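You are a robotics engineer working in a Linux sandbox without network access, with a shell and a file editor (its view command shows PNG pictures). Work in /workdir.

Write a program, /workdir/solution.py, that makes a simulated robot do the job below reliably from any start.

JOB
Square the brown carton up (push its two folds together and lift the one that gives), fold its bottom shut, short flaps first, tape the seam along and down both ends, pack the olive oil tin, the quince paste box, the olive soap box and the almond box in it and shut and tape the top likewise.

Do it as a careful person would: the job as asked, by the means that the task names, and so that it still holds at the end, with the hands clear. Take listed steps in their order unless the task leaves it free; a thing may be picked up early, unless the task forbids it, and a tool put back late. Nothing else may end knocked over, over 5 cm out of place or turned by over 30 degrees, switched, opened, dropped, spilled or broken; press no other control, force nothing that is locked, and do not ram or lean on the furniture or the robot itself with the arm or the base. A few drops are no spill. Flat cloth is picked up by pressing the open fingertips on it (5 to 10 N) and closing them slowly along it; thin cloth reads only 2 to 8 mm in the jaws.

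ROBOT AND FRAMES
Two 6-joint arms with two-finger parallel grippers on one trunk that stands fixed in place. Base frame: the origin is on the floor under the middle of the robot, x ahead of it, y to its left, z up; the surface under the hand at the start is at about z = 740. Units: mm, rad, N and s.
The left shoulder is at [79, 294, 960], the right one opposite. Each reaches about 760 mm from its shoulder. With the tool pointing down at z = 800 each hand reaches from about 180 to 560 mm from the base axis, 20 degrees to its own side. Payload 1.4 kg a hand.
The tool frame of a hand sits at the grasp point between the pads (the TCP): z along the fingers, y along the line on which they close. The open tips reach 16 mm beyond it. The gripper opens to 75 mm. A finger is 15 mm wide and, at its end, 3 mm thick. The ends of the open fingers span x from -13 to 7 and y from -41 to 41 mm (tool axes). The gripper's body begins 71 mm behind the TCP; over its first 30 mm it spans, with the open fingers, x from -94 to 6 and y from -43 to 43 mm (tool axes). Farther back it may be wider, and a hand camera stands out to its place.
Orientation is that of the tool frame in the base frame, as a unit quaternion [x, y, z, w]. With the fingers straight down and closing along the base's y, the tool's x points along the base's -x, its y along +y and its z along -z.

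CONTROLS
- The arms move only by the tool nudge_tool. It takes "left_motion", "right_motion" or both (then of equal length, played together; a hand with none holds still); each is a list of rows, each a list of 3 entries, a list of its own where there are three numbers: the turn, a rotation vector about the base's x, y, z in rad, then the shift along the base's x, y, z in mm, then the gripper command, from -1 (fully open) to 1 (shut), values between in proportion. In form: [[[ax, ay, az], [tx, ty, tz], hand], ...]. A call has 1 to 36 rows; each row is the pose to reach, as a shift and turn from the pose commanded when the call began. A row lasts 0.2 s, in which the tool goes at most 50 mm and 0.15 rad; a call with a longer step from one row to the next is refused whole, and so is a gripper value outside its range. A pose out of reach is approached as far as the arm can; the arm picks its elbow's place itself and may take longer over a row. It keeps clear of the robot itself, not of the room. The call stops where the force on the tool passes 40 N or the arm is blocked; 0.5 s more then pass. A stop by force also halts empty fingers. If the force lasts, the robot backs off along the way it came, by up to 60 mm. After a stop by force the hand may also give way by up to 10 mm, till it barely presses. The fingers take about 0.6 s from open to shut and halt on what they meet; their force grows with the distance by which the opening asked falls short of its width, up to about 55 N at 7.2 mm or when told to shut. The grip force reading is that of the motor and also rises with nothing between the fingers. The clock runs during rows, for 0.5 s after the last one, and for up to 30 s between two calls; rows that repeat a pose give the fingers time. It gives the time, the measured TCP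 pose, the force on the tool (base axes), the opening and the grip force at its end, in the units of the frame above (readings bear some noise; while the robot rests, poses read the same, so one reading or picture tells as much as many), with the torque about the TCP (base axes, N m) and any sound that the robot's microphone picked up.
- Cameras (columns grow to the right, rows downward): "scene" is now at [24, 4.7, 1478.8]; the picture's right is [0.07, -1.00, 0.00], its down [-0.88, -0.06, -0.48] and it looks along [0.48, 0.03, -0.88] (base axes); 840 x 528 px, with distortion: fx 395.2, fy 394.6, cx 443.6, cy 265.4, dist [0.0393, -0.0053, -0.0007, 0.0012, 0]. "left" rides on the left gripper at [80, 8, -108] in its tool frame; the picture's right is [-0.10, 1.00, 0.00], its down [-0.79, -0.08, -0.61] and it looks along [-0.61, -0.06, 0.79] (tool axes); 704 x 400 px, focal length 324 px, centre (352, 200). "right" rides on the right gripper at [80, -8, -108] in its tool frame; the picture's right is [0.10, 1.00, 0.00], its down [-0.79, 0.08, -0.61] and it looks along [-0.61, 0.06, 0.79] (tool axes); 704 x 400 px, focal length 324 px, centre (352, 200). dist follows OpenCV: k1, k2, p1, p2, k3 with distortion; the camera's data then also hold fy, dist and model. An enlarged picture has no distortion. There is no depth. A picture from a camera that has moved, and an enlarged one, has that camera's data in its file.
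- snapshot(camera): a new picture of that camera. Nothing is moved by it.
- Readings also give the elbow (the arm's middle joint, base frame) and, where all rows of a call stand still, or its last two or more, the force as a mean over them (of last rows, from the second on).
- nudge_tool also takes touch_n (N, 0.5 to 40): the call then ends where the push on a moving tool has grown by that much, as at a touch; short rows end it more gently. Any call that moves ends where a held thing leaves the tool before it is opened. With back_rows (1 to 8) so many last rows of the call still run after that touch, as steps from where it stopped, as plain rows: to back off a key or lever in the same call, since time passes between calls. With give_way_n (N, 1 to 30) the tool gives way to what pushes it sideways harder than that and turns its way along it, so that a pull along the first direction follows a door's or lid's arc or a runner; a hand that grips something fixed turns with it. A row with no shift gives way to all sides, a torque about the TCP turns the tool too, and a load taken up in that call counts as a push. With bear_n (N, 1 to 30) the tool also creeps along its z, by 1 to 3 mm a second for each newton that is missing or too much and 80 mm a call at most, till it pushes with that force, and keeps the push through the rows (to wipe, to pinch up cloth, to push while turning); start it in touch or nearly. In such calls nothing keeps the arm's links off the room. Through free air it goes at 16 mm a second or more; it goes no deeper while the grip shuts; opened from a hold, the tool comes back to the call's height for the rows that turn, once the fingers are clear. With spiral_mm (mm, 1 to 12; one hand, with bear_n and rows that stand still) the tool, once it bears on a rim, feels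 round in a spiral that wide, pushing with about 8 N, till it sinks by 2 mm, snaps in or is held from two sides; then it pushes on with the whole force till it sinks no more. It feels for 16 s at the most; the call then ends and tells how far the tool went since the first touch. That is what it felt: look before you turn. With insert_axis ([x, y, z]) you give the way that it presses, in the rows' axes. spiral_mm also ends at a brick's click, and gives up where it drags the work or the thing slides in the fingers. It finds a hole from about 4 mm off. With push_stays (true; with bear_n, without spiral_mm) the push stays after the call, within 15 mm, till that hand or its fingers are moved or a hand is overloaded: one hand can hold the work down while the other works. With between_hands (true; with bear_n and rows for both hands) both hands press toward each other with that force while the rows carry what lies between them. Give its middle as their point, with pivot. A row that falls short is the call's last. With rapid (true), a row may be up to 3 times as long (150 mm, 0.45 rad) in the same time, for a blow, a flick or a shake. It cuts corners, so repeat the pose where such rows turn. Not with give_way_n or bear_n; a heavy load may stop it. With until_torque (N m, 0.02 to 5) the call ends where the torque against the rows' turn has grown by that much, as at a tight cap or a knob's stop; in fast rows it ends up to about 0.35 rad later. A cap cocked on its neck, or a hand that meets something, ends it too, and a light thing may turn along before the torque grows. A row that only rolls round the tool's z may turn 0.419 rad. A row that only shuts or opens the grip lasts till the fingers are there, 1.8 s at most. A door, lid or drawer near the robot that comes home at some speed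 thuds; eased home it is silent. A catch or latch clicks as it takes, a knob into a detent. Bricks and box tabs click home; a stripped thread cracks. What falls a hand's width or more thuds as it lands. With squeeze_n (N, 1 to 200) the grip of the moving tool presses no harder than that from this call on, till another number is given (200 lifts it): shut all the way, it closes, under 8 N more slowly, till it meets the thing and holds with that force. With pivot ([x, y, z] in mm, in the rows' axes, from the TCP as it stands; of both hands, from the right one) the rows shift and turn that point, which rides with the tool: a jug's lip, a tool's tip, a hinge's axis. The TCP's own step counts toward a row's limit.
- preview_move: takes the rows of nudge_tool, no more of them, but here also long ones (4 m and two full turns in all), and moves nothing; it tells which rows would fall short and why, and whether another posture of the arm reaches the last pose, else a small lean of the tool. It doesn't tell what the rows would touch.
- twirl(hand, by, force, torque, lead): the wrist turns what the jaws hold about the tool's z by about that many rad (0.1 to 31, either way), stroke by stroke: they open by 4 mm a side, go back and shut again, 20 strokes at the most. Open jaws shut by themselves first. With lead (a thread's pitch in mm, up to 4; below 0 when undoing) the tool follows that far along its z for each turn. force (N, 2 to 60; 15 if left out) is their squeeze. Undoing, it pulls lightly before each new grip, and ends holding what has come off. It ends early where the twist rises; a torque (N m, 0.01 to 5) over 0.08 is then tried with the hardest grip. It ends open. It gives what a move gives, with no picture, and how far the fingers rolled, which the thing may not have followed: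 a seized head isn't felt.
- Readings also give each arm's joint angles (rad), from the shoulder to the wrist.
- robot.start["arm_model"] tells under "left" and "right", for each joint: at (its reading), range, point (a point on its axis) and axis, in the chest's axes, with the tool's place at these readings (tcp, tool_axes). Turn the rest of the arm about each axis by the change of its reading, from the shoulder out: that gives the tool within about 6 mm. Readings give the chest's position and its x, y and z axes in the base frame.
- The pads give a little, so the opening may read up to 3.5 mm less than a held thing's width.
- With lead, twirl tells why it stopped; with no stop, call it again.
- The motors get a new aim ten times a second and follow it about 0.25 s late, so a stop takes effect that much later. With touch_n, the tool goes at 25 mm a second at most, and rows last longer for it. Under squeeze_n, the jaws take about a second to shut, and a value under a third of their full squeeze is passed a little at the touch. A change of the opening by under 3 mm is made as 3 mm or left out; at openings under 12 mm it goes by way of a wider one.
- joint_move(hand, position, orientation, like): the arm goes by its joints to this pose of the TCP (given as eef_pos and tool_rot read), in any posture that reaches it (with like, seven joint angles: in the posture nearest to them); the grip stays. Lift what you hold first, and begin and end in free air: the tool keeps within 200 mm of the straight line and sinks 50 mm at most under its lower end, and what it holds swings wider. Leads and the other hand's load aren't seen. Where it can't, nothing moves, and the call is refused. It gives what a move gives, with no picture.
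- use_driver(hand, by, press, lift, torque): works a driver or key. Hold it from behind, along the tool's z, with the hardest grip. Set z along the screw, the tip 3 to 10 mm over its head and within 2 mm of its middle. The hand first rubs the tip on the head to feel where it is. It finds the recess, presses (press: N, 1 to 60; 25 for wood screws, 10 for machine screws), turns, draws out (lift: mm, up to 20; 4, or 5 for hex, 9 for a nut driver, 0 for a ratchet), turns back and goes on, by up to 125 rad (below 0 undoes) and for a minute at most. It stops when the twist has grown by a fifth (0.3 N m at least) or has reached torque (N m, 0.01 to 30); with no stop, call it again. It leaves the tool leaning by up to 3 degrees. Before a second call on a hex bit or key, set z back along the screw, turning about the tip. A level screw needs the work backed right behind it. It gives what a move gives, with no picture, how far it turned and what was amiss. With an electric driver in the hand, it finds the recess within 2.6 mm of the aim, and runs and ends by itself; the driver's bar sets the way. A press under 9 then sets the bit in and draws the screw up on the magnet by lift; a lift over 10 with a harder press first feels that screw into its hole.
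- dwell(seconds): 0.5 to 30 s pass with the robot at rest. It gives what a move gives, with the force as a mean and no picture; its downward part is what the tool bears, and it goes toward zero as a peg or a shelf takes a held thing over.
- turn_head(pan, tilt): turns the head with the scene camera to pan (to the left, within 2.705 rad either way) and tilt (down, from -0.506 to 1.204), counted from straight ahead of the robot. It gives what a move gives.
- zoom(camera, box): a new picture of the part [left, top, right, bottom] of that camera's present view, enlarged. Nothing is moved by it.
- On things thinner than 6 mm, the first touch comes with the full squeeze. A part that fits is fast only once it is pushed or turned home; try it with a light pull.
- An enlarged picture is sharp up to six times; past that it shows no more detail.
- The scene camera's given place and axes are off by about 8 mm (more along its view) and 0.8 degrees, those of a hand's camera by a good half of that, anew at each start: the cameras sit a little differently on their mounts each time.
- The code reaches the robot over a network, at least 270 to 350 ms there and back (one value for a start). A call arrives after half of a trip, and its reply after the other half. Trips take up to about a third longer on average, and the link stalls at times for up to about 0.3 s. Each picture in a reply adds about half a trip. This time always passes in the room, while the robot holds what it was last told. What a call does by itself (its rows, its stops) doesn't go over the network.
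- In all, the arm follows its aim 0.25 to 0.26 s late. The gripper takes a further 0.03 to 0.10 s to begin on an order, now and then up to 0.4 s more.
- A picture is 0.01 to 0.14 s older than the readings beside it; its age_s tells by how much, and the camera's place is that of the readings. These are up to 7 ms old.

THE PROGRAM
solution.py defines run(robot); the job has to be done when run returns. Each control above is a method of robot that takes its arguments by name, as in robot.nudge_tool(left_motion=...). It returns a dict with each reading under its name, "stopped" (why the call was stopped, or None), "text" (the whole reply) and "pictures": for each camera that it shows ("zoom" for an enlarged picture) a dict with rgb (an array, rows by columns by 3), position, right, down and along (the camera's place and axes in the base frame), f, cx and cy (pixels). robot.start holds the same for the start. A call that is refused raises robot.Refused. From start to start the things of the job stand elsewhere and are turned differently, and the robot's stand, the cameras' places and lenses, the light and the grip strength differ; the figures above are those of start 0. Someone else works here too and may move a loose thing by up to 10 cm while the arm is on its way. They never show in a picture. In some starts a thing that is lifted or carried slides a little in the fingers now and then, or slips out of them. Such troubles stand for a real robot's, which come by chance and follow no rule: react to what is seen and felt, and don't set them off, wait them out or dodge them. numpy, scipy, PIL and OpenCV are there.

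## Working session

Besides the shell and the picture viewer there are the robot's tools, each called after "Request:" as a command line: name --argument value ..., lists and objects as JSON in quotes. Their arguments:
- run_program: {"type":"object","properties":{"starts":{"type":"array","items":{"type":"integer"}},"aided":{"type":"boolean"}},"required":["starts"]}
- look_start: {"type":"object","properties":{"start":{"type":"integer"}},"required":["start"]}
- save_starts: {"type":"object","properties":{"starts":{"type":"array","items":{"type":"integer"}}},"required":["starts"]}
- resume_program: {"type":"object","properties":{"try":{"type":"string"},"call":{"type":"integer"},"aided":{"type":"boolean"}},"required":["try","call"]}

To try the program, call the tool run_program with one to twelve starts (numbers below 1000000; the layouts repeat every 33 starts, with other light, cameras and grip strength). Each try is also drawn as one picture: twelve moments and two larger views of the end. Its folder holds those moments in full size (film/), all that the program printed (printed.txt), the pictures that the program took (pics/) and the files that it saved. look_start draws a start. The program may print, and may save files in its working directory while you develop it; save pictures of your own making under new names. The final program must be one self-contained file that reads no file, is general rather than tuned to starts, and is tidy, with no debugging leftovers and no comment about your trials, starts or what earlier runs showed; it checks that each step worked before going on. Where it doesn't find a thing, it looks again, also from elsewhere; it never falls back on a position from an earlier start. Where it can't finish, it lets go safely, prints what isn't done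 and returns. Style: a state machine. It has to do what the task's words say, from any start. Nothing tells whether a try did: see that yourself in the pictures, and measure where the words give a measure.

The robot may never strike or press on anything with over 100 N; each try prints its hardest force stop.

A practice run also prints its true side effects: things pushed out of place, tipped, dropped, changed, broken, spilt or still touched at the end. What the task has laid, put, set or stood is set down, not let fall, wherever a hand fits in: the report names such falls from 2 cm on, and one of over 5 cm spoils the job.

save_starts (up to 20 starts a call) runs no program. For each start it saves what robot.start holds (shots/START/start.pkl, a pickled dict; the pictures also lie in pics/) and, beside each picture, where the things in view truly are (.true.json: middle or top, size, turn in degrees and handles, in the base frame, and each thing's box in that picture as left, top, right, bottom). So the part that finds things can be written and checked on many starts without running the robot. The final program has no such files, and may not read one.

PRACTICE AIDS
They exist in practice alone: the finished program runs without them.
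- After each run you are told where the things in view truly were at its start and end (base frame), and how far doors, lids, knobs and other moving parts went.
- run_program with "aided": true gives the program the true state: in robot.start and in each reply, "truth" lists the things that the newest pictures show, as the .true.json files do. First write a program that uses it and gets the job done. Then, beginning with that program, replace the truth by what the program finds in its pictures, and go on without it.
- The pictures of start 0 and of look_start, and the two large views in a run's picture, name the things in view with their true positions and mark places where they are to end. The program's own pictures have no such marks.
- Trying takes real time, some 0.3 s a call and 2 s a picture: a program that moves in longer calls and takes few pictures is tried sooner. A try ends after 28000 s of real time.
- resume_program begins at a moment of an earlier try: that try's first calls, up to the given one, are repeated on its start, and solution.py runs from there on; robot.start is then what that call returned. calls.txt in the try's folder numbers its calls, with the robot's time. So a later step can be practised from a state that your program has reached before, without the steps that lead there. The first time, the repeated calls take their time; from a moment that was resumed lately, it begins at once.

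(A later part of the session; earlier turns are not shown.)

```bash
cd /workdir; sed -n 1,400p src/f_moves.py
```

```text
# ---------------------------------------------------------------------------------------------- moving the goods

GRIP_DEPTH = 17.0
GRIP_TILT = 7.0
GOODS_SQUEEZE = 20


def grasp_pose(place, z):
    """The left hand with its fingertips at a height, closing across the place's x axis."""
    point = place.at(0, 0, z)
    heading = outward('left', point)
    return tips_at(point, upright('left', point, aim(heading + wrap(place.yaw - heading, 180), GRIP_TILT), spare=3))


def take(arms, good, place):
    """Takes a good from above, beginning over it, and lifts it. Where a fingertip lands on it, the hand tries aside."""
    z = TABLE + good.height - GRIP_DEPTH
    for spot in (place.shifted(0, aside) for aside in (0, 9, -9)):
        arms.move({'left': grasp_pose(spot, z + 32)}, speed=100, hold=1)
        arms.move({'left': grasp_pose(spot, z).moved(arms.lag('left'))}, speed=60, hold=1)
        if arms.pose('left').tips[2] < z + 9:
            break
    else:
        raise Trouble(f'the fingers do not get past the {good.name}')
    arms.grip({'left': SHUT}, hold=5, squeeze=GOODS_SQUEEZE)
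    check_held(arms, good)
    arms.move({'left': grasp_pose(spot, z + 62)}, speed=100, hold=1)
    check_held(arms, good)


def holds(arms, good):
    return min(abs(arms.gap('left') + 1 - size) for size in (good.width, good.height)) < 5


def check_held(arms, good):
    if not holds(arms, good):
        raise Trouble(f'the {good.name} is not between the fingers')


def put_down(arms, good, place):
    z = TABLE + good.height - GRIP_DEPTH
    arms.travel({'left': grasp_pose(place, z + 62)}, lambda points: TABLE + good.height + 40, speed=150)
    check_held(arms, good)
    lag = arms.lag('left')
    arms.move({'left': [grasp_pose(place, z + rise).moved(lag) for rise in (10, -10)]}, speed=60, hold=1)
    arms.move({'left': grasp_pose(place, z).moved(lag * (1, 1, 0)).opened(OPEN)}, hold=3, squeeze_n=200)
    arms.move({'left': grasp_pose(place, z + 70)}, speed=100)


def drag_pose(hand, point, gap=SHUT):
    """The hand with a pad's edge at a point. Far out it has to be open: then it is the pad of the upper finger."""
    R = upright(hand, point, aim(outward(hand, point), 0) @ rot_z(90 if gap else 70 * (hand == 'left')), 25, 12)
    return tips_at(point - R[:, 1] * np.sign(R[2, 1]) * gap / 2, R, gap)


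def drag_spot(good, place):
    """Where on a good the left hand presses to drag it, and how far open it is. Off its axes the good would tip."""
    nearer = place.local(SHOULDER['left'])[:2]
    if norm(nearer) < 640:
        return np.zeros(2), SHUT
    axis = np.argmax(abs(nearer))
    inset = 0.75 * good.height * abs(unit(nearer)[axis])
    return np.eye(2)[axis] * np.sign(nearer) * ((good.length, good.width)[axis] / 2 - inset), 1.1 * good.height


def drag(arms, tracks, force, gap=SHUT):
    """Presses the fingertips on a thing, beginning over it, and draws each hand along its track of points."""
    def poses(index, up=0.0, firm=0.0, pull=0.0):
        result = {}
        for hand, track in tracks.items():
            point, way = track[index] + Z * up, track[index] - track[index - 1]
            point -= rot_z(outward(hand, point)) @ X * 0.7 * min(up, gap) * (gap > 0)
            load = force * min(1, 560 / norm(point - SHOULDER[hand])) * (pull * way / max(norm(way), 1) - firm * Z)
            result[hand] = loaded(hand, drag_pose(hand, point, gap), (load, point))
        return result

    arms.move(poses(0, 18), speed=100, hold=1)
    arms.move({hand: [poses(0, -3)[hand].moved(arms.lag(hand)), poses(0, 0, 0.5)[hand]] for hand in tracks}, speed=60)
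    arms.move(poses(0, 0, 1), speed=60, hold=1)
    ends = {hand: arms.pose(hand).tips + track[-1] - track[0] for hand, track in tracks.items()}
    path = [poses(index, 0, 1, 0.4) for index in range(1, len(next(iter(tracks.values()))))]
    arms.move({hand: [step[hand] for step in path] for hand in tracks}, speed=70, hold=1)
    for _ in range(2):
        short = {hand: (end - arms.pose(hand).tips) * (1, 1, 0) for hand, end in ends.items()}
        if max(map(norm, short.values())) > 5:
            arms.move({hand: arms.told[hand].moved(np.clip(short[hand], -25, 25)) for hand in tracks}, speed=50, hold=1)
    arms.move({hand: [poses(-1, up)[hand] for up in (0, 75)] for hand in tracks}, speed=100)


class Stowing:
    """Puts the held good into the carton."""

    # The row of each good (-1 near, 1 far), the height of its floor, and the height at which it clears the other row.
    PLACES = {TIN: (-1, 747, 802), QUINCE: (1, 747, 802),
              SOAP: (-1, 747 + TIN.height, 807), ALMOND: (1, 747 + QUINCE.height, 830)}

    def __init__(self, arms, good, carton):
        self.arms, self.good, self.carton = arms, good, carton
        self.row, self.floor, self.clear = self.PLACES[good]
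        self.x, self.lean = (42, 16.6) if self.row > 0 else (-37, -12)
        self.y = -20.0

    def pose(self, x, y, underside, lean=0.0):
        point = self.carton.at(x, y, underside + self.good.height - GRIP_DEPTH)
        R = self.carton.R @ rot_y(-lean) @ aim(-90, GRIP_TILT)
        return tips_at(point, R if lean else upright('left', point, R))

    def in_row(self, up, off=0.0, lean=1.0):
        return self.pose(self.x - off * self.row, self.y, self.floor + up, self.lean * lean)

    def over_row(self):
        return self.pose(10 * self.row, self.y, 835, self.lean / 2)

    def bring_in(self):
        arms, start = self.arms, self.carton.local(self.arms.told['left'].tips)
        arms.travel({'left': self.pose(np.clip(start[0], -100, 20), max(start[1], 230), 930)}, lambda points: TABLE + 80)
        arms.move({'left': [self.pose(0, 100, 935), self.pose(0, -10, 935)]}, speed=120, hold=1)
        check_held(arms, self.good)
        arms.move({'left': [self.pose(0, -10, 880), self.pose(0, -15, 845)]}, speed=100, hold=1)

    def lower(self, lag):
        """The hand only just fits between the short flaps. Where it lands on one, it is swung toward it."""
        for _ in range(4):
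            down = [self.over_row(), self.in_row(self.clear - self.floor), self.in_row(12)]
            self.arms.move({'left': [pose.moved(lag) for pose in down]}, speed=60, hold=1)
            _, aside, short = (self.arms.lag('left') - lag) @ self.carton.R
            if short > -10:
                return
            self.y += 10 * np.sign(aside)

    def set_down(self):
        """Sets the good down and lets go; a stop on the way down means that it has arrived."""
        arms, lag = self.arms, self.arms.lag('left')
        with suppress(Trouble):
            self.lower(lag)
            arms.move({'left': self.in_row(-8, 2).moved(lag)}, speed=40, hold=1)
        arms.move({'left': self.in_row(4, 4).opened(self.good.width + 9)}, hold=3, squeeze_n=200)
        arms.move({'left': [self.in_row(30, 8, 0.9), self.over_row()]}, speed=100)
        if self.good == SOAP:
            self.push_to_wall()
        arms.move({'left': [self.pose(0, -10, 870), self.pose(0, -10, 925), self.pose(0, 200, 925)]}, speed=100)

    def push_to_wall(self):
        """Makes room for the other row."""
        arms, y = self.arms, self.y + 8
        arms.move({'left': [self.pose(20, y, self.floor + up).opened(SHUT) for up in (45, 40, 4)]}, speed=60, hold=1)
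        arms.move({'left': self.pose(-20, y, self.floor + 4, -8).moved(arms.lag('left'))}, speed=40, hold=1)
        arms.move({'left': self.pose(0, y, self.floor + 15)}, speed=100)

    def back_out(self):
        x, y, _ = self.carton.local(self.arms.pose('left').tips)
        if y < 200:
            self.arms.move({'left': [self.pose(x, y, 945), self.pose(0, 100, 945), self.pose(0, 230, 945)]}, speed=100, hold=1)


# ---------------------------------------------------------------------------------------------- opening the carton

class Squaring:
    """Opens the lying carton. Its place is that of the lower long wall, and the opening is 0 while it is flat."""

    def __init__(self, arms, carton, opening):
        self.arms, self.carton, self.opening, self.left = arms, carton, opening, carton.R @ Y
        self.folds = {'left': carton.at(0, 111, TABLE), 'right': carton.at(0, -261, TABLE)}
        self.hinge = carton.at(0, -114, TABLE + 4)

    def at_fold(self, hand, off=0.0, up=0.0, push=0.0, lift=0.0, lean=-40):
        """The shut hand at its fold on the table."""
        out = self.left * SIDE[hand]
        return pressing(hand, self.folds[hand] + out * off + Z * up, aim(self.carton.yaw, 0, lean * (hand == 'left')),
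                        Z * lift - out * push, SHUT)

    def brace(self, force, lean=-40):
        return self.at_fold('left', push=force, lift=-3, lean=lean)

    def bend(self, angle, firm=1, off=0):
        """The right hand at the raised fold."""
        R = aim(self.carton.yaw, ramp(angle, [30, 100], [0, 31.5]), -ramp(angle, [60, 120], [0, 28.6]))
        out, on = Z * sin(angle) - self.left * cos(angle), Z * cos(angle) + self.left * sin(angle)
        point = self.hinge + out * 152 + R[:, 2] * ramp(angle, [20, 90], [10, 16]) - R[:, 1] * (8 + off)
        force = on * ramp(angle, [90, 115], [1.5, 2.5]) - out * ramp(angle, [20, 50, 90, 115, 140], [10, 5, 3, 5, 3])
        return pressing('right', point, R, force * firm, SHUT)

    def beside(self, hand, up):
        return self.bend(self.opening, 0, 22).moved(Z * up) if hand == 'right' and self.opening else self.at_fold(hand, 14, up)

    def hover(self):
        return {hand: self.beside(hand, 75) for hand in SIDE}

    def run(self):
        self.arms.move({hand: self.beside(hand, 20) for hand in SIDE}, speed=100, hold=1)
        self.arms.move({hand: self.beside(hand, -9).moved(self.arms.lag(hand)) for hand in SIDE}, speed=50, hold=1)
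        for hand in SIDE:
            self.folds[hand][2] = self.arms.pose(hand).tips[2]
        if not self.opening:
            self.lift_fold()
        self.bend_over()

    def lift_fold(self):
        """Pushes the folds together and lifts the right one."""
        arms = self.arms
        arms.move({'left': self.brace(3), 'right': self.at_fold('right', push=3, lift=-1)}, speed=40, hold=1)
        arms.move({'left': self.brace(24), 'right': self.at_fold('right', push=24)}, speed=60, hold=1)
        self.hinge = self.carton.at(0, self.carton.local(arms.pose('right').tips)[1] + 144, TABLE + 4)
        arms.move({'right': self.at_fold('right', up=35, push=24, lift=2)}, speed=30, hold=1)
        arms.move({'left': self.brace(10), 'right': self.bend(22)}, speed=60)

    def bend_over(self):
        """Bends the walls past square, so that they stay open."""
        arms = self.arms
        for brace, angles, speed in (((5, -40), (30, 40, 50), 60), ((2, -63), (60, 70, 80, 90), 80), ((2, -63), (100, 110, 122), 80)):
            if path := [self.bend(angle) for angle in angles if angle > self.opening]:
                arms.move({'left': self.brace(*brace), 'right': path}, speed=speed)
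        arms.move({'left': [arms.told['left'].moved(self.left * out + Z * up) for out, up in ((8, 25), (30, 60), (170, 100))]})
        arms.move({'right': [self.bend(angle) for angle in np.linspace(122, 142, 5)]}, speed=60, hold=2)
        arms.move({'right': [self.bend(angle, 0) for angle in np.linspace(130, 70, 6)] + [self.bend(70, 0, 30)]}, speed=80)


def end_flap_pose(hand, carton, opening, back=0.0, up=0.0, tilt=70):
    """A hand before its short flap at the near end of the lying carton, as level as it can be."""
    point = carton.at(-99 - back, 111.5 * SIDE[hand] - 64 * cos(opening) / sin(opening), TABLE + 64 + up)
    point[0] = max(point[0], 337)
    while tilt > 50 and margin(hand, tips_at(point, aim(carton.yaw, tilt))) < 2.5:
        tilt -= 1
    return tips_at(point, aim(carton.yaw, tilt), 45)


def stand_up(arms, carton, opening, goal):
    """Takes the lying carton by its near short flaps and tips it onto its far end."""
    arms.move({hand: [end_flap_pose(hand, carton, opening, back, up) for back, up in ((55, 65), (45, 10), (0, 0))]
               for hand in SIDE}, speed=100, hold=1)
    arms.grip(dict.fromkeys(SIDE, SHUT), squeeze=8)
    check_pinched(arms, SIDE)
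    first, last = carton.shifted(116, 0), goal.shifted(-90, -5)

    def pose(hand, tipped, tilt, lift=-2.0):
        edge = first.toward(last, min(tipped / 55, 1))
        point = edge.at(0, 0, TABLE + lift) + edge.R @ rot_y(tipped) @ vec(-218, 111.5 * SIDE[hand], 68)
        return tips_at(point, aim(edge.yaw, tilt))

    level = {hand: np.degrees(np.arccos(-arms.told[hand].R[2, 2])) for hand in SIDE}
    arms.move({hand: [pose(hand, tipped, level[hand] - tipped, ramp(tipped, [0, 10, 45, 55], [5, 15, 15, -2]))
                      for tipped in np.linspace(0, 55, 8)] for hand in SIDE}, speed=100, turn=23, hold=1)
    for hand in SIDE:
        arms.move({hand: [arms.told[hand].opened(20)] * 3 + [pose(hand, 55, 52), pose(hand, 55, 52).opened(SHUT)]}, hold=4)
    arms.move({hand: [pose(hand, tipped, 107 - tipped) for tipped in np.linspace(55, 90, 5)] for hand in SIDE},
              speed=80, hold=1)
    arms.grip(dict.fromkeys(SIDE, 45))
    arms.move({hand: [Pose(arms.told[hand].p + goal.R @ shift, aim(goal.yaw, tilt))
                      for shift, tilt in (((-25, 0, 70), 32), ((-40, 70 * side, 75), 40))] for hand, side in SIDE.items()},
              speed=80)


def check_pinched(arms, hands):
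    if not all(1.2 < arms.gap(hand) < 9 for hand in hands):
        raise Trouble('the fingers missed a flap')


# ---------------------------------------------------------------------------------------------- moving the carton

def clamp_pose(hand, carton, x, z, gap=0.0, force=0.0, lift=0.0, back=0.0):
    """The shut hand at its end wall of the carton, or a gap off it and drawn back."""
    side, k = SIDE[hand], ramp(carton.yaw, [15, 53], [0, 1])
    if hand == 'left':
        R, away = aim(-80 - 40 * k, 60), vec(0, 0.2, 0.7)
    else:
        R, away = aim(55 - 25 * k - 0.15 * k * back, 60, 17 * k - 0.1 * k * back), vec(-0.8 * k, 0.2 * k - 0.2, 0.8 - 0.35 * k)
    R = carton.R @ R
    pose = Pose(carton.at(*(vec(x, side * (HALF_LONG + gap), z) + away * back)) - R @ (-6, 0, TIP), R, SHUT)
    return loaded(hand, pose, (carton.R @ (0, -side * force, lift), pose.tips))


class Clamp:
    """Holds the carton between the fingertips of both hands, by its end walls."""

    def __init__(self, arms, x, z, force):
        self.arms, self.x, self.z, self.force = arms, x, z, force
        self.lags = dict.fromkeys(SIDE, np.zeros(3))

    def pose(self, hand, carton, up=0.0, **options):
        return clamp_pose(hand, carton, self.x, self.z + up, **options).moved(self.lags[hand])

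    def hover(self, carton):
        return {hand: self.pose(hand, carton, gap=25, back=90) for hand in SIDE}

    def close(self, carton):
        self.arms.move({hand: [self.pose(hand, carton, gap=18, back=15), self.pose(hand, carton, gap=10)]
                        for hand in SIDE}, speed=100, hold=1)
        self.lags = {hand: self.arms.lag(hand) for hand in SIDE}
        self.arms.move({hand: [self.pose(hand, carton), self.pose(hand, carton, force=self.force)] for hand in SIDE},
                       speed=60, hold=1)
        self.check()

    def tips(self):
        return [pose.p + pose.R @ (-6, 0, TIP) for pose in map(self.arms.pose, SIDE)]

    def check(self):
        left, right = self.tips()
        if not 190 < norm(left - right) < 260:
            raise Trouble('the carton is not between the hands')

    def felt(self):
        left, right = self.tips()
        return np.append((left + right)[:2] / 2, bearing(left - right))

    def open(self, carton, up=0.0):
        self.arms.move({hand: [self.pose(hand, carton, up), self.pose(hand, carton, up, gap=20),
                               self.pose(hand, carton, up, gap=25, back=90)] for hand in SIDE}, speed=80)

    def slide(self, start, goal):
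        """Moves the carton, and makes up for what the soft arms fall short by."""
        self.close(start)
        first, lead, done = self.felt(), np.zeros(3), 0.0

        def pose(hand, share):
            carton = start.toward(goal, share)
            twist = -carton.R @ X * SIDE[hand] * HALF_LONG * np.radians(lead[2])
            return self.pose(hand, carton, 12, force=self.force, lift=1).moved(np.append(lead[:2], 0) + twist)

        for share in (0.35, 0.7, 1, 1, 1):
            self.arms.move({hand: [pose(hand, s) for s in np.linspace(done, share, 3)] for hand in SIDE},
                           speed=60, turn=17, hold=1)
            self.check()
            short, done = first + (np.array(goal) - start) * share - self.felt(), share
            if share == 1 and norm(short[:2]) < 4 and abs(short[2]) < 1.5:
                break
            lead = np.clip(lead + short * (0.8, 0.8, 1.2), (-35, -35, -17), (35, 35, 17))
        self.arms.move({hand: self.pose(hand, goal, -4, force=self.force) for hand in SIDE}, speed=60, hold=1)
        self.open(goal)

    def tumble(self, start, goal, high, end):
        """Lifts the carton by its near side, so that it swings over between the fingertips, and sets it down."""
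        self.close(start)
        self.arms.move({hand: [self.pose(hand, start.toward(goal, share), (high - self.z) * share, force=self.force, lift=0.5)
                               for share in (0.25, 0.5, 0.75, 1)] for hand in SIDE}, speed=60, turn=23, hold=2)
        self.check()
        self.arms.move({hand: self.pose(hand, goal, end - 8 - self.z, force=self.force) for hand in SIDE}, speed=50, hold=1)
        self.open(goal, end - self.z)


# ---------------------------------------------------------------------------------------------- folding

def on_flap(hinge, inward, angle, radius, off=0.0):
    """A point on a flap's outer face, or off it, and the direction out of that face."""
    out = Z * sin(angle) - inward * cos(angle)
    return hinge + (Z * cos(angle) + inward * sin(angle)) * radius + out * (4 + off), out


class Top:
    """Poses over the upper end of the standing carton, in its axes and from the height of its long hinges."""

    def __init__(self, carton, z):
        self.carton, self.z = carton, z

    def at(self, x, y, z):
        return self.carton.at(x, y, self.z + z)

    def local(self, point):
        return self.carton.local(point) - Z * self.z

    def press(self, hand, point, R, force=(0, 0, 0), gap=SHUT):
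        return pressing(hand, self.at(*point), self.carton.R @ R, self.carton.R @ force, gap)

    def fork(self, hand, angle, force=0.0, off=0.0, up=0.0, gap=40):
        """The open hand astride its short flap, with the pad of the outer finger on it."""
        inward, R = -Y * SIDE[hand], aim(0, 15, -32 * SIDE[hand])
        point, out = on_flap(-112 * inward - 3.5 * Z - 4 * SIDE[hand] * X, inward, angle, 56, off - 2)
        return self.press(hand, point + Z * up - R[:, 1] * SIDE[hand] * gap / 2, R, -out * force, gap)

    def pinch(self, angle, gap, down=0.0, brace=0.0, back=0.0):
        """The left hand with the far flap between its fingers."""
        point, _ = on_flap(vec(77, 85 + back, 0), -X, angle, 34, -4)
        return self.press('left', point, rot_y(-angle) @ aim(-90, 76), (-brace, -0.08 * down, -down), gap)

    def towing(self, angle, gap, back=0.0):
        """The left hand at a long flap: over the near one while it is upright, else at the far one's end."""
        if angle:
            return self.pinch(angle, gap, back=back)
        return self.press('left', (-77, 0.3 * back, 45 + back), aim(-90, 25), gap=gap)

    def prod(self, y, z, force=0.0):
        """The right hand over the right short flap."""
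        return self.press('right', (-20, y, z), aim(80, 55), -Z * force)

    def astride(self, z=4.0, down=15.5, brace=0.0, y=40, gap=32):
        """The left hand with a finger on each long flap."""
        return self.press('left', (0, y, z), aim(-90, 30), (0, -brace, -down), gap)

    def beside_seam(self, z=3.0, down=13.0, x=40, y=10, brace=0.0):
        """The open left hand, leaned out of the tape gun's way, with the pad of its upper finger on the far flap."""
        R, point = self.carton.R @ aim(-105, 32, -26), self.at(x, y, z)
        pose = tips_at(point - R[:, 1] * np.sign(R[2, 1]) * OPEN / 2, R, OPEN)
        return loaded('left', pose, (self.carton.R @ vec(0, brace, -down), point))


def tow(arms, top, angle, goal):
    """Draws the upright carton to a place by a flap, and makes up for what the soft arm falls short by."""
    start = top.carton
    arms.move({'left': top.towing(angle, 36)}, speed=80, hold=1)
```

```bash
cd /workdir; sed -n 401,763p src/f_moves.py
```

```text
    arms.grip({'left': SHUT}, hold=4)
    check_pinched(arms, ['left'])
    first = arms.pose('left')
    last = Pose(goal.at(*start.local(first.p)), goal.R @ start.R.T @ first.R)
    arms.move({'left': [Top(start.toward(goal, share), top.z).towing(angle, SHUT) for share in np.linspace(0.2, 1, 5)]},
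              speed=70, turn=20, hold=1)
    for _ in range(2):
        now, told = arms.pose('left'), arms.told['left']
        short, turn = (last.p - now.p) * (1, 1, 0), np.degrees(rotvec(last.R @ now.R.T)[2])
        if norm(short) > 4 or abs(turn) > 1.5:
            arms.move({'left': Pose(told.p + np.clip(short, -25, 25), rot_z(np.clip(turn, -8, 8)) @ told.R)},
                      speed=50, turn=15, hold=1)
    there = Top(goal, top.z)
    arms.move({'left': there.towing(angle, 36)}, hold=3)
    arms.move({'left': there.towing(angle, 36, back=65)}, speed=100)


def start_short(arms, top):
    """Bends the short flaps half in with the pads. On the smooth fingertips the open sleeve would slip and collapse."""
    arms.move({hand: top.fork(hand, 0, off=10) for hand in SIDE}, speed=80, hold=1)
    arms.move({hand: [top.fork(hand, angle, min(angle / 2, 6.5)) for angle in np.linspace(0, 70, 8)] for hand in SIDE},
              speed=80, hold=2)
    arms.move({hand: [top.fork(hand, 35), top.fork(hand, 15, off=10), top.fork(hand, 0, off=25, up=45)] for hand in SIDE},
              speed=100)


class Fold:
    """A fingertip that folds a flap over. Where the flap lags, it pushes harder and keeps from sliding to the hinge.

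    The tables give the distance from the hinge, the hand's tilt and heading, and the force, at some angles of the flap.
    """

    def __init__(self, arms, top, hand, hinge, inward, **tables):
        self.arms, self.top, self.hand, self.hinge, self.inward = arms, top, hand, hinge, inward
        self.tables, self.further, self.harder = tables, 0.0, 0.0

    def value(self, name, angle):
        return ramp(angle, *zip(*self.tables[name].items()))

    def pose(self, angle, firm=0.0, off=0.0, further=0.0):
        radius = self.value('radius', angle) + self.further * firm + further
        point, out = on_flap(self.hinge, self.inward, angle, radius, off)
        force = Z * ramp(angle, [0, 25, 45, 80], [0, 1.2, 1.2, 0]) - out * (self.value('force', angle) + self.harder)
        return self.top.press(self.hand, point, aim(self.value('heading', angle), self.value('tilt', angle)), force * firm)

    def felt(self):
        """The flap's angle, and the fingertip's distance from the hinge."""
        lever = self.top.local(self.arms.pose(self.hand).tips) - self.hinge
        return 94 - bearing((lever @ self.inward, lever[2])), np.hypot(lever @ self.inward, lever[2])

    def follows(self, angle):
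        felt, radius = self.felt()
        slid = self.value('radius', angle) - radius
        self.further = np.clip(self.further + 0.8 * (slid - np.clip(slid, -6, 0)), -15, 22)
        self.harder = np.clip(self.harder + 1.3 * (felt < angle - 8) - 1.3 * (felt > angle + 5), 0, 5)
        return felt >= angle - 8

    def check(self, least):
        felt, radius = self.felt()
        if not (least < felt < 185 and radius > 22):
            raise Trouble('the fingertip slid off a flap')


def short_fold(arms, top, hand):
    inward = -Y * SIDE[hand]
    return Fold(arms, top, hand, -112 * inward - 3.5 * Z, inward, radius={90: 56, 150: 46},
                heading={0: -90} if hand == 'left' else {0: 55, 90: 65}, tilt={0: 52, 45: 43, 90: 32, 150: 18},
                force={15: 6, 50: 5, 90: 4, 150: 6})


def near_fold(arms, top):
    return Fold(arms, top, 'right', vec(-77, 52, 0), X, radius={0: 55}, heading={0: 0}, tilt={0: 55, 40: 50, 90: 34},
                force={0: 0, 15: 10, 35: 10, 65: 8, 90: 9})


def fold_over(arms, folds, angles, brace=None):
    """Takes the flaps through some angles, waiting for them at each."""
    for angle in angles:
        for _ in range(3):
            poses = {fold.hand: fold.pose(angle, 1) for fold in folds}
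            arms.move({**poses, 'left': brace(angle)} if brace else poses, speed=60, hold=1)
            if all([fold.follows(angle) for fold in folds]):
                break


def fold_short(arms, top, start, limits):
    """Folds the short flaps in, beyond shut, so that they stay down."""
    folds = {hand: short_fold(arms, top, hand) for hand in SIDE}

    def path(hand, first, last, firm):
        return [folds[hand].pose(min(angle, limits[hand]), firm) for angle in np.linspace(first, last, 6)]

    arms.move({hand: fold.pose(start) for hand, fold in folds.items()}, speed=80)
    fold_over(arms, folds.values(), np.linspace(start + 14, 104, 7))
    arms.move({hand: path(hand, 110, 152, 1) for hand in SIDE}, speed=80, hold=15)
    for fold in folds.values():
        fold.check(85)
    arms.move({hand: path(hand, 152, 90, 0) + [folds[hand].pose(70, 0, 70, -26)] for hand in SIDE}, speed=100)


def fold_far(arms, top, start):
    """Rolls the far flap down with the left hand, from the angle at which it stands, and keeps hold of it."""
    clear = 90 * (start > 0)
    arms.move({'left': top.pinch(start, 50), 'right': top.prod(-62, 20 + clear)}, speed=80, hold=1)
    arms.grip({'left': SHUT}, hold=4, squeeze=40)
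    check_pinched(arms, ['left'])
    arms.move({'left': top.pinch(start, SHUT, 7), 'right': top.prod(-62, clear - 12, 2)}, speed=80, hold=1)
    arms.move({'left': [top.pinch(angle, SHUT, 7) for angle in np.linspace(start, 84, 8)] + [top.pinch(84, SHUT, 8)]},
              speed=80, turn=29, hold=1)
    arms.move({'right': top.prod(-70, max(clear, 60))})


def fold_near(arms, top, most):
    """Pushes the near flap over with the right hand. The left one holds the carton against that, with a force at most."""
    def brace(angle):
        return top.pinch(ramp(angle, [52, 76], [84, 55]), SHUT, ramp(angle, [52, 76], [7, 5]),
                         most * ramp(angle, [0, 15, 30, 65, 100], [0, 1, 1, 0.7, 0.1]))

    near = near_fold(arms, top)
    way = [near.pose(0, 0, off, up).moved(top.carton.R @ Y * y) for off, y, up in ((0, -115, 90), (50, -75, 80), (35, -35, 20))]
    arms.move({'right': way + [near.pose(0, 0, 25)]}, hold=1)
    arms.move({'left': [brace(angle) for angle in (0, 5, 10)], 'right': [near.pose(angle, 1) for angle in (0, 5, 10)]}, speed=60)
    fold_over(arms, [near], (18, 28, 40, 52, 64, 76, 88), brace)
    arms.move({'left': brace(100), 'right': near.pose(100, 1)}, speed=60, hold=10)
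    near.check(75)
    arms.move({'left': top.pinch(46, SHUT, 1), 'right': [near.pose(90), near.pose(60, off=5), near.pose(45, off=55)]}, speed=100)
    arms.move({'left': top.pinch(46, 30)}, hold=3, squeeze_n=200)
    arms.move({'left': top.pinch(46, 30, back=60)})


# ---------------------------------------------------------------------------------------------- taping

GUN_GRIP, GUN_GRIP_AXES = vec(187, 38, 5), rot_y(-15) @ rot_z(180)
GUN_WEIGHT, GUN_MIDDLE = 4.3, vec(130, 45, 0)


class TapeGun:
    """The tape gun in the right hand."""

    def __init__(self, arms):
        self.arms, self.grip = arms, GUN_GRIP

    def pose(self, roller, G, force=np.zeros(3), carried=1.0):
        pose = Pose(roller + G @ self.grip, G @ GUN_GRIP_AXES)
        return loaded('right', pose, (force, roller), (Z * GUN_WEIGHT * carried, roller + G @ GUN_MIDDLE))

    def over(self, top, y, z, slope, push=0.0, up=0.0):
        """The roller in the plane of the seam, and the handle at a slope."""
        R = top.carton.R
        return self.pose(top.at(-2, y, z), R @ rot_x(slope) @ np.roll(np.eye(3), 1, 0), R @ vec(0, push, up))

    def felt(self):
        """The roller's place and the gun's axes by the arm's readings."""
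        pose = self.arms.pose('right')
        G = pose.R @ GUN_GRIP_AXES.T
        return pose.p - G @ self.grip, G

    def solids(self):
        roller, G = self.felt()
        return [roller + points @ G.T for points in (ROLL, BAND)]

    def correct(self, roller):
        """Takes in where the roller truly is."""
        felt, G = self.felt()
        self.grip = self.grip - G.T @ (roller - felt)

    def at_handle(self, place, up=0.0, twist=None):
        """The hand at the handle of the lying gun."""
        roller, G = lying_gun(place)
        skew, tilt = twist or self.twist(place)
        return Pose(roller + G @ self.grip + Z * (up + tilt / 4), rot_z(skew) @ G @ rot_x(tilt) @ GUN_GRIP_AXES)

    def twist(self, place):
        """By how much the hand must be askew to the handle, and tilted about it, for the arm to get there."""
        def cost(twist):
            lack = 3 - min(3, *(margin('right', self.at_handle(place, up, twist)) for up in (0, 40)))
            return twist[0] + 1.5 * twist[1] + 20 * lack

        return min(product(range(0, 52, 3), range(0, 37, 3)), key=cost)

    def over_handle(self, place):
        return self.at_handle(place, 80).opened(OPEN - 0.6 * self.twist(place)[1])

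    def lying(self, place, up, carried=1.0):
        pose = self.at_handle(place, up)
        return loaded('right', pose, (Z * GUN_WEIGHT * carried, pose.p + lying_gun(place)[1] @ (GUN_MIDDLE - self.grip)))

    def take(self, place):
        self.arms.move({'right': self.at_handle(place, 30)}, speed=100, hold=1)
        self.arms.move({'right': self.at_handle(place).moved(self.arms.lag('right'))}, speed=60, hold=1)
        self.arms.grip({'right': SHUT}, hold=4)
        self.check()
        self.arms.move({'right': self.lying(place, 100)}, speed=100, hold=1)
        self.check()

    def held(self):
        return self.arms.told['right'].gap == SHUT and 17 < self.arms.gap('right') < 34

    def check(self):
        if not self.held():
            raise Trouble('the tape gun is not between the fingers')

    def unbend(self):
        """Forgets the corrections, except for how far the handle has slid through the fingers."""
        self.grip = GUN_GRIP + X * np.clip(self.grip[0] - GUN_GRIP[0] - 5, 0, 70)

    def berth(self, home):
        """The place near `home`, swung round the roll as little as need be, at which the arm can lay the gun."""
        nearer = home.shifted(0, -min(2 * self.twist(home)[1], 22))
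        for swing in range(0, 50, 2):
            place = nearer.shifted(100, -55, swing).shifted(-100, 55)
            if self.twist(place)[0] == 0:
                break
        return place

    def lay(self, place, swing):
        """Lays the gun down, and swings its handle back by an angle."""
        arms, tilt = self.arms, self.twist(place)[1]
        arms.move({'right': [self.lying(place, tilt + 10), self.lying(place, tilt - 6, 0)]}, speed=80, hold=1)
        arms.move({'right': self.at_handle(place).opened(42)}, speed=40, hold=2)
        arms.grip({'right': OPEN - 0.6 * tilt}, hold=2)
        if swing > 14:
            swung = place.shifted(100, -55, -min(swing, 36)).shifted(-100, 55)
            arms.move({'right': [self.at_handle(place, 6), self.at_handle(swung.shifted(0, -18), 6)]}, speed=50, hold=1)
            place = swung
        arms.move({'right': [self.at_handle(place, 15), self.at_handle(place, 90)]}, speed=100)
        self.grip = GUN_GRIP


class Taping:
    """Lays a strip over the carton. The roller hops round the edges, since under a push it would shoot past them."""

    ON_TOP, ON_WALL = 17.0, 127.5

    def __init__(self, gun, top, eye, push):
        self.gun, self.arms, self.top, self.push = gun, gun.arms, top, push
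        self.sight = gun.felt()[0] - eye

    def run(self):
        """Tells whether the strip went from end to end in one piece."""
        self.hold_flaps()
        self.arms.heard()
        try:
            self.up_right_end(self.feel_right_end())
            self.onto_flaps()
            self.along_seam()
            return self.down_left_end()
        finally:
            self.leave()

    def at(self, *place):
        return self.gun.over(self.top, *place)

    def roller(self):
        return self.top.local(self.gun.felt()[0])

    def move(self, *poses, **left):
        self.arms.move({'right': poses, **left}, speed=50, hold=1)

    def settle(self, y, z, slope):
        """Takes the free roller to a point, and tells by how much the command had to lead it."""
        lead = np.zeros(3)
        for _ in range(3):
            self.move(self.at(y, z, slope).moved(lead))
            short = vec(-2, y, z) - self.roller()
            if norm(short) < 5:
                break
            lead += self.top.carton.R @ np.clip(0.8 * short, -12, 12)
        return lead

    def hold_flaps(self):
        steps = [self.top.astride(z, down, gap=OPEN) for z, down in ((50, 0), (8, 6), (4, 14))]
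        self.arms.move({'left': steps}, speed=80, hold=1)
        self.arms.move({'left': self.top.astride()}, hold=3)

    def feel_right_end(self):
        """Touches the wall, which tells where along the line of sight the roller is."""
        at, wall = self.at, -self.ON_WALL
        self.arms.move({'right': [at(-158, 20, 86), at(-152, -40, 88)]}, speed=80)
        lead = self.settle(wall - 14, -48, 88) * (0.5, 0.5, 1)
        self.move(at(wall, -48, 88).moved(lead), at(wall, -48, 88, 3.5).moved(lead), left=self.top.astride(brace=2))
        beyond = np.clip(self.roller()[1] - wall - 4, -12, 28)
        self.gun.correct(self.gun.felt()[0] - self.sight / (self.sight @ self.top.carton.R)[1] * beyond)
        return lead

    def up_right_end(self, lead):
        """Sticks the tape on and rolls up. A roller that goes on without the left hand has gone over the edge early."""
        at, wall, push, left = self.at, -self.ON_WALL, self.push, self.arms.pose('left').tips
        self.move(at(wall, -56, 88, 3.5).moved(lead), at(wall, -56, 88, push).moved(lead), left=self.top.astride(brace=push - 3.5))
        self.move(at(wall, -26, 88, push, 1.5).moved(lead))
        _, y, z = self.roller()
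        if y > wall + 50 or 'rip' not in self.arms.heard():
            raise Trouble('the tape did not take on the right end')
        self.move(at(wall, -30 - z, 88, push - 0.5, 1.5).moved(lead))
        slid, gone = (self.arms.pose('left').tips - left) @ self.top.carton.R @ Y, self.roller()[1] - wall - 8
        if gone > slid + 35:
            self.touches_flaps(20)
            gone = slid
        self.top = Top(self.top.carton.shifted(0, max(0, gone)), self.top.z)
        self.move(at(wall - 4, -28 - z, 88).moved(lead), at(wall - 4, 34, 86), left=self.top.astride())

    def touches_flaps(self, most):
        """Takes in that the roller lies on the shut flaps."""
        self.gun.correct(self.gun.felt()[0] + Z * np.clip(self.ON_TOP - self.roller()[2], -most, most))

    def onto_flaps(self):
        for y in (-99, -88):
            lead = self.settle(y, 31, 84)
            self.move(self.at(y, 14, 82, 0.6, -6.5).moved(lead))
            if self.roller()[2] > self.ON_TOP - 14:
                break
        else:
            raise Trouble('the roller did not get onto the flaps')
        self.move(self.at(-65, 14, 80, 1, -9))
        if 'snap' in self.arms.heard():
            raise Trouble('the tape tore at the right edge')

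    def along_seam(self):
        """Rolls on while the left hand makes way."""
        at, top = self.at, self.top
        way = [top.astride(down=0), top.astride(20, 0, y=85), top.astride(40, 0, y=115),
               top.beside_seam(55, 0, 60, 80).opened(32), top.beside_seam(45, 0, 70, 20)]
        self.arms.move({'right': at(-65, 14, 80, 1, -11), 'left': way}, speed=120, hold=1)
        self.move(at(10, 14, 60, 1.5, -11), at(70, 14, 46, 2, -11))
        self.touches_flaps(15)
        self.arms.move({'left': [top.beside_seam(30, 0), top.beside_seam(10, 0), top.beside_seam()]}, speed=100, hold=1)
        self.move(at(95, 15, 40, 1, -7), at(110, 15, 38, 1, -5), at(122, 14, 35, 0, -2))

    def down_left_end(self):
        """Presses the tape down the wall and tilts the gun till its blade cuts."""
        at, wall = self.at, self.ON_WALL + 4
        self.move(at(wall + 13, 12, 34))
        lead = self.settle(wall + 10, -9, 34) * (0.5, 0.5, 1)
        whole = 'snap' not in self.arms.heard()
        for push in self.push + np.arange(4):
            self.move(at(wall, -9, 34, -push).moved(lead), left=self.top.beside_seam(brace=push - 3.5))
            if sounds := self.arms.heard():
                break
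        self.move(at(wall, -30, 35, -push, -1.5).moved(lead))
        whole &= sounds == {'rip'} and 'snap' not in self.arms.heard()
        self.move(at(wall, -58, 36, -push, -1).moved(lead))
        self.arms.heard()
        for slope in (46, 52, 58):
            self.move(at(wall, -60, slope, -push).moved(lead))
            if 'snap' in self.arms.heard():
                return whole
        self.move(at(150, -56, 52), at(160, 0, 52), at(155, 55, 55))
        return whole

    def leave(self):
        """Lifts the gun and the left hand off the carton, from wherever they are."""
        arms, (_, y, z) = self.arms, self.roller()
        slope = bearing((self.gun.felt()[1][:, 0] @ self.top.carton.R)[1:])
        if y < 0:
            y -= 25
            arms.move({'right': [self.at(y, z, slope), self.at(y - 15, 75, 86)]}, speed=80, hold=1)
        elif z < 0:
            y = max(y + 10, 150)
            self.move(self.at(y, z, slope))
        left = arms.pose('left').opened(None)
        arms.move({'left': [left.moved(Z * 15), left.moved(self.top.carton.R @ (65 * (y > 0), 0, 60))]}, speed=100)
        if y > 0:
            arms.move({'right': [self.at(y + 10, max(z, 40), 70), self.at(100, 100, 80), self.at(-100, 100, 85)]}, speed=120)
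```

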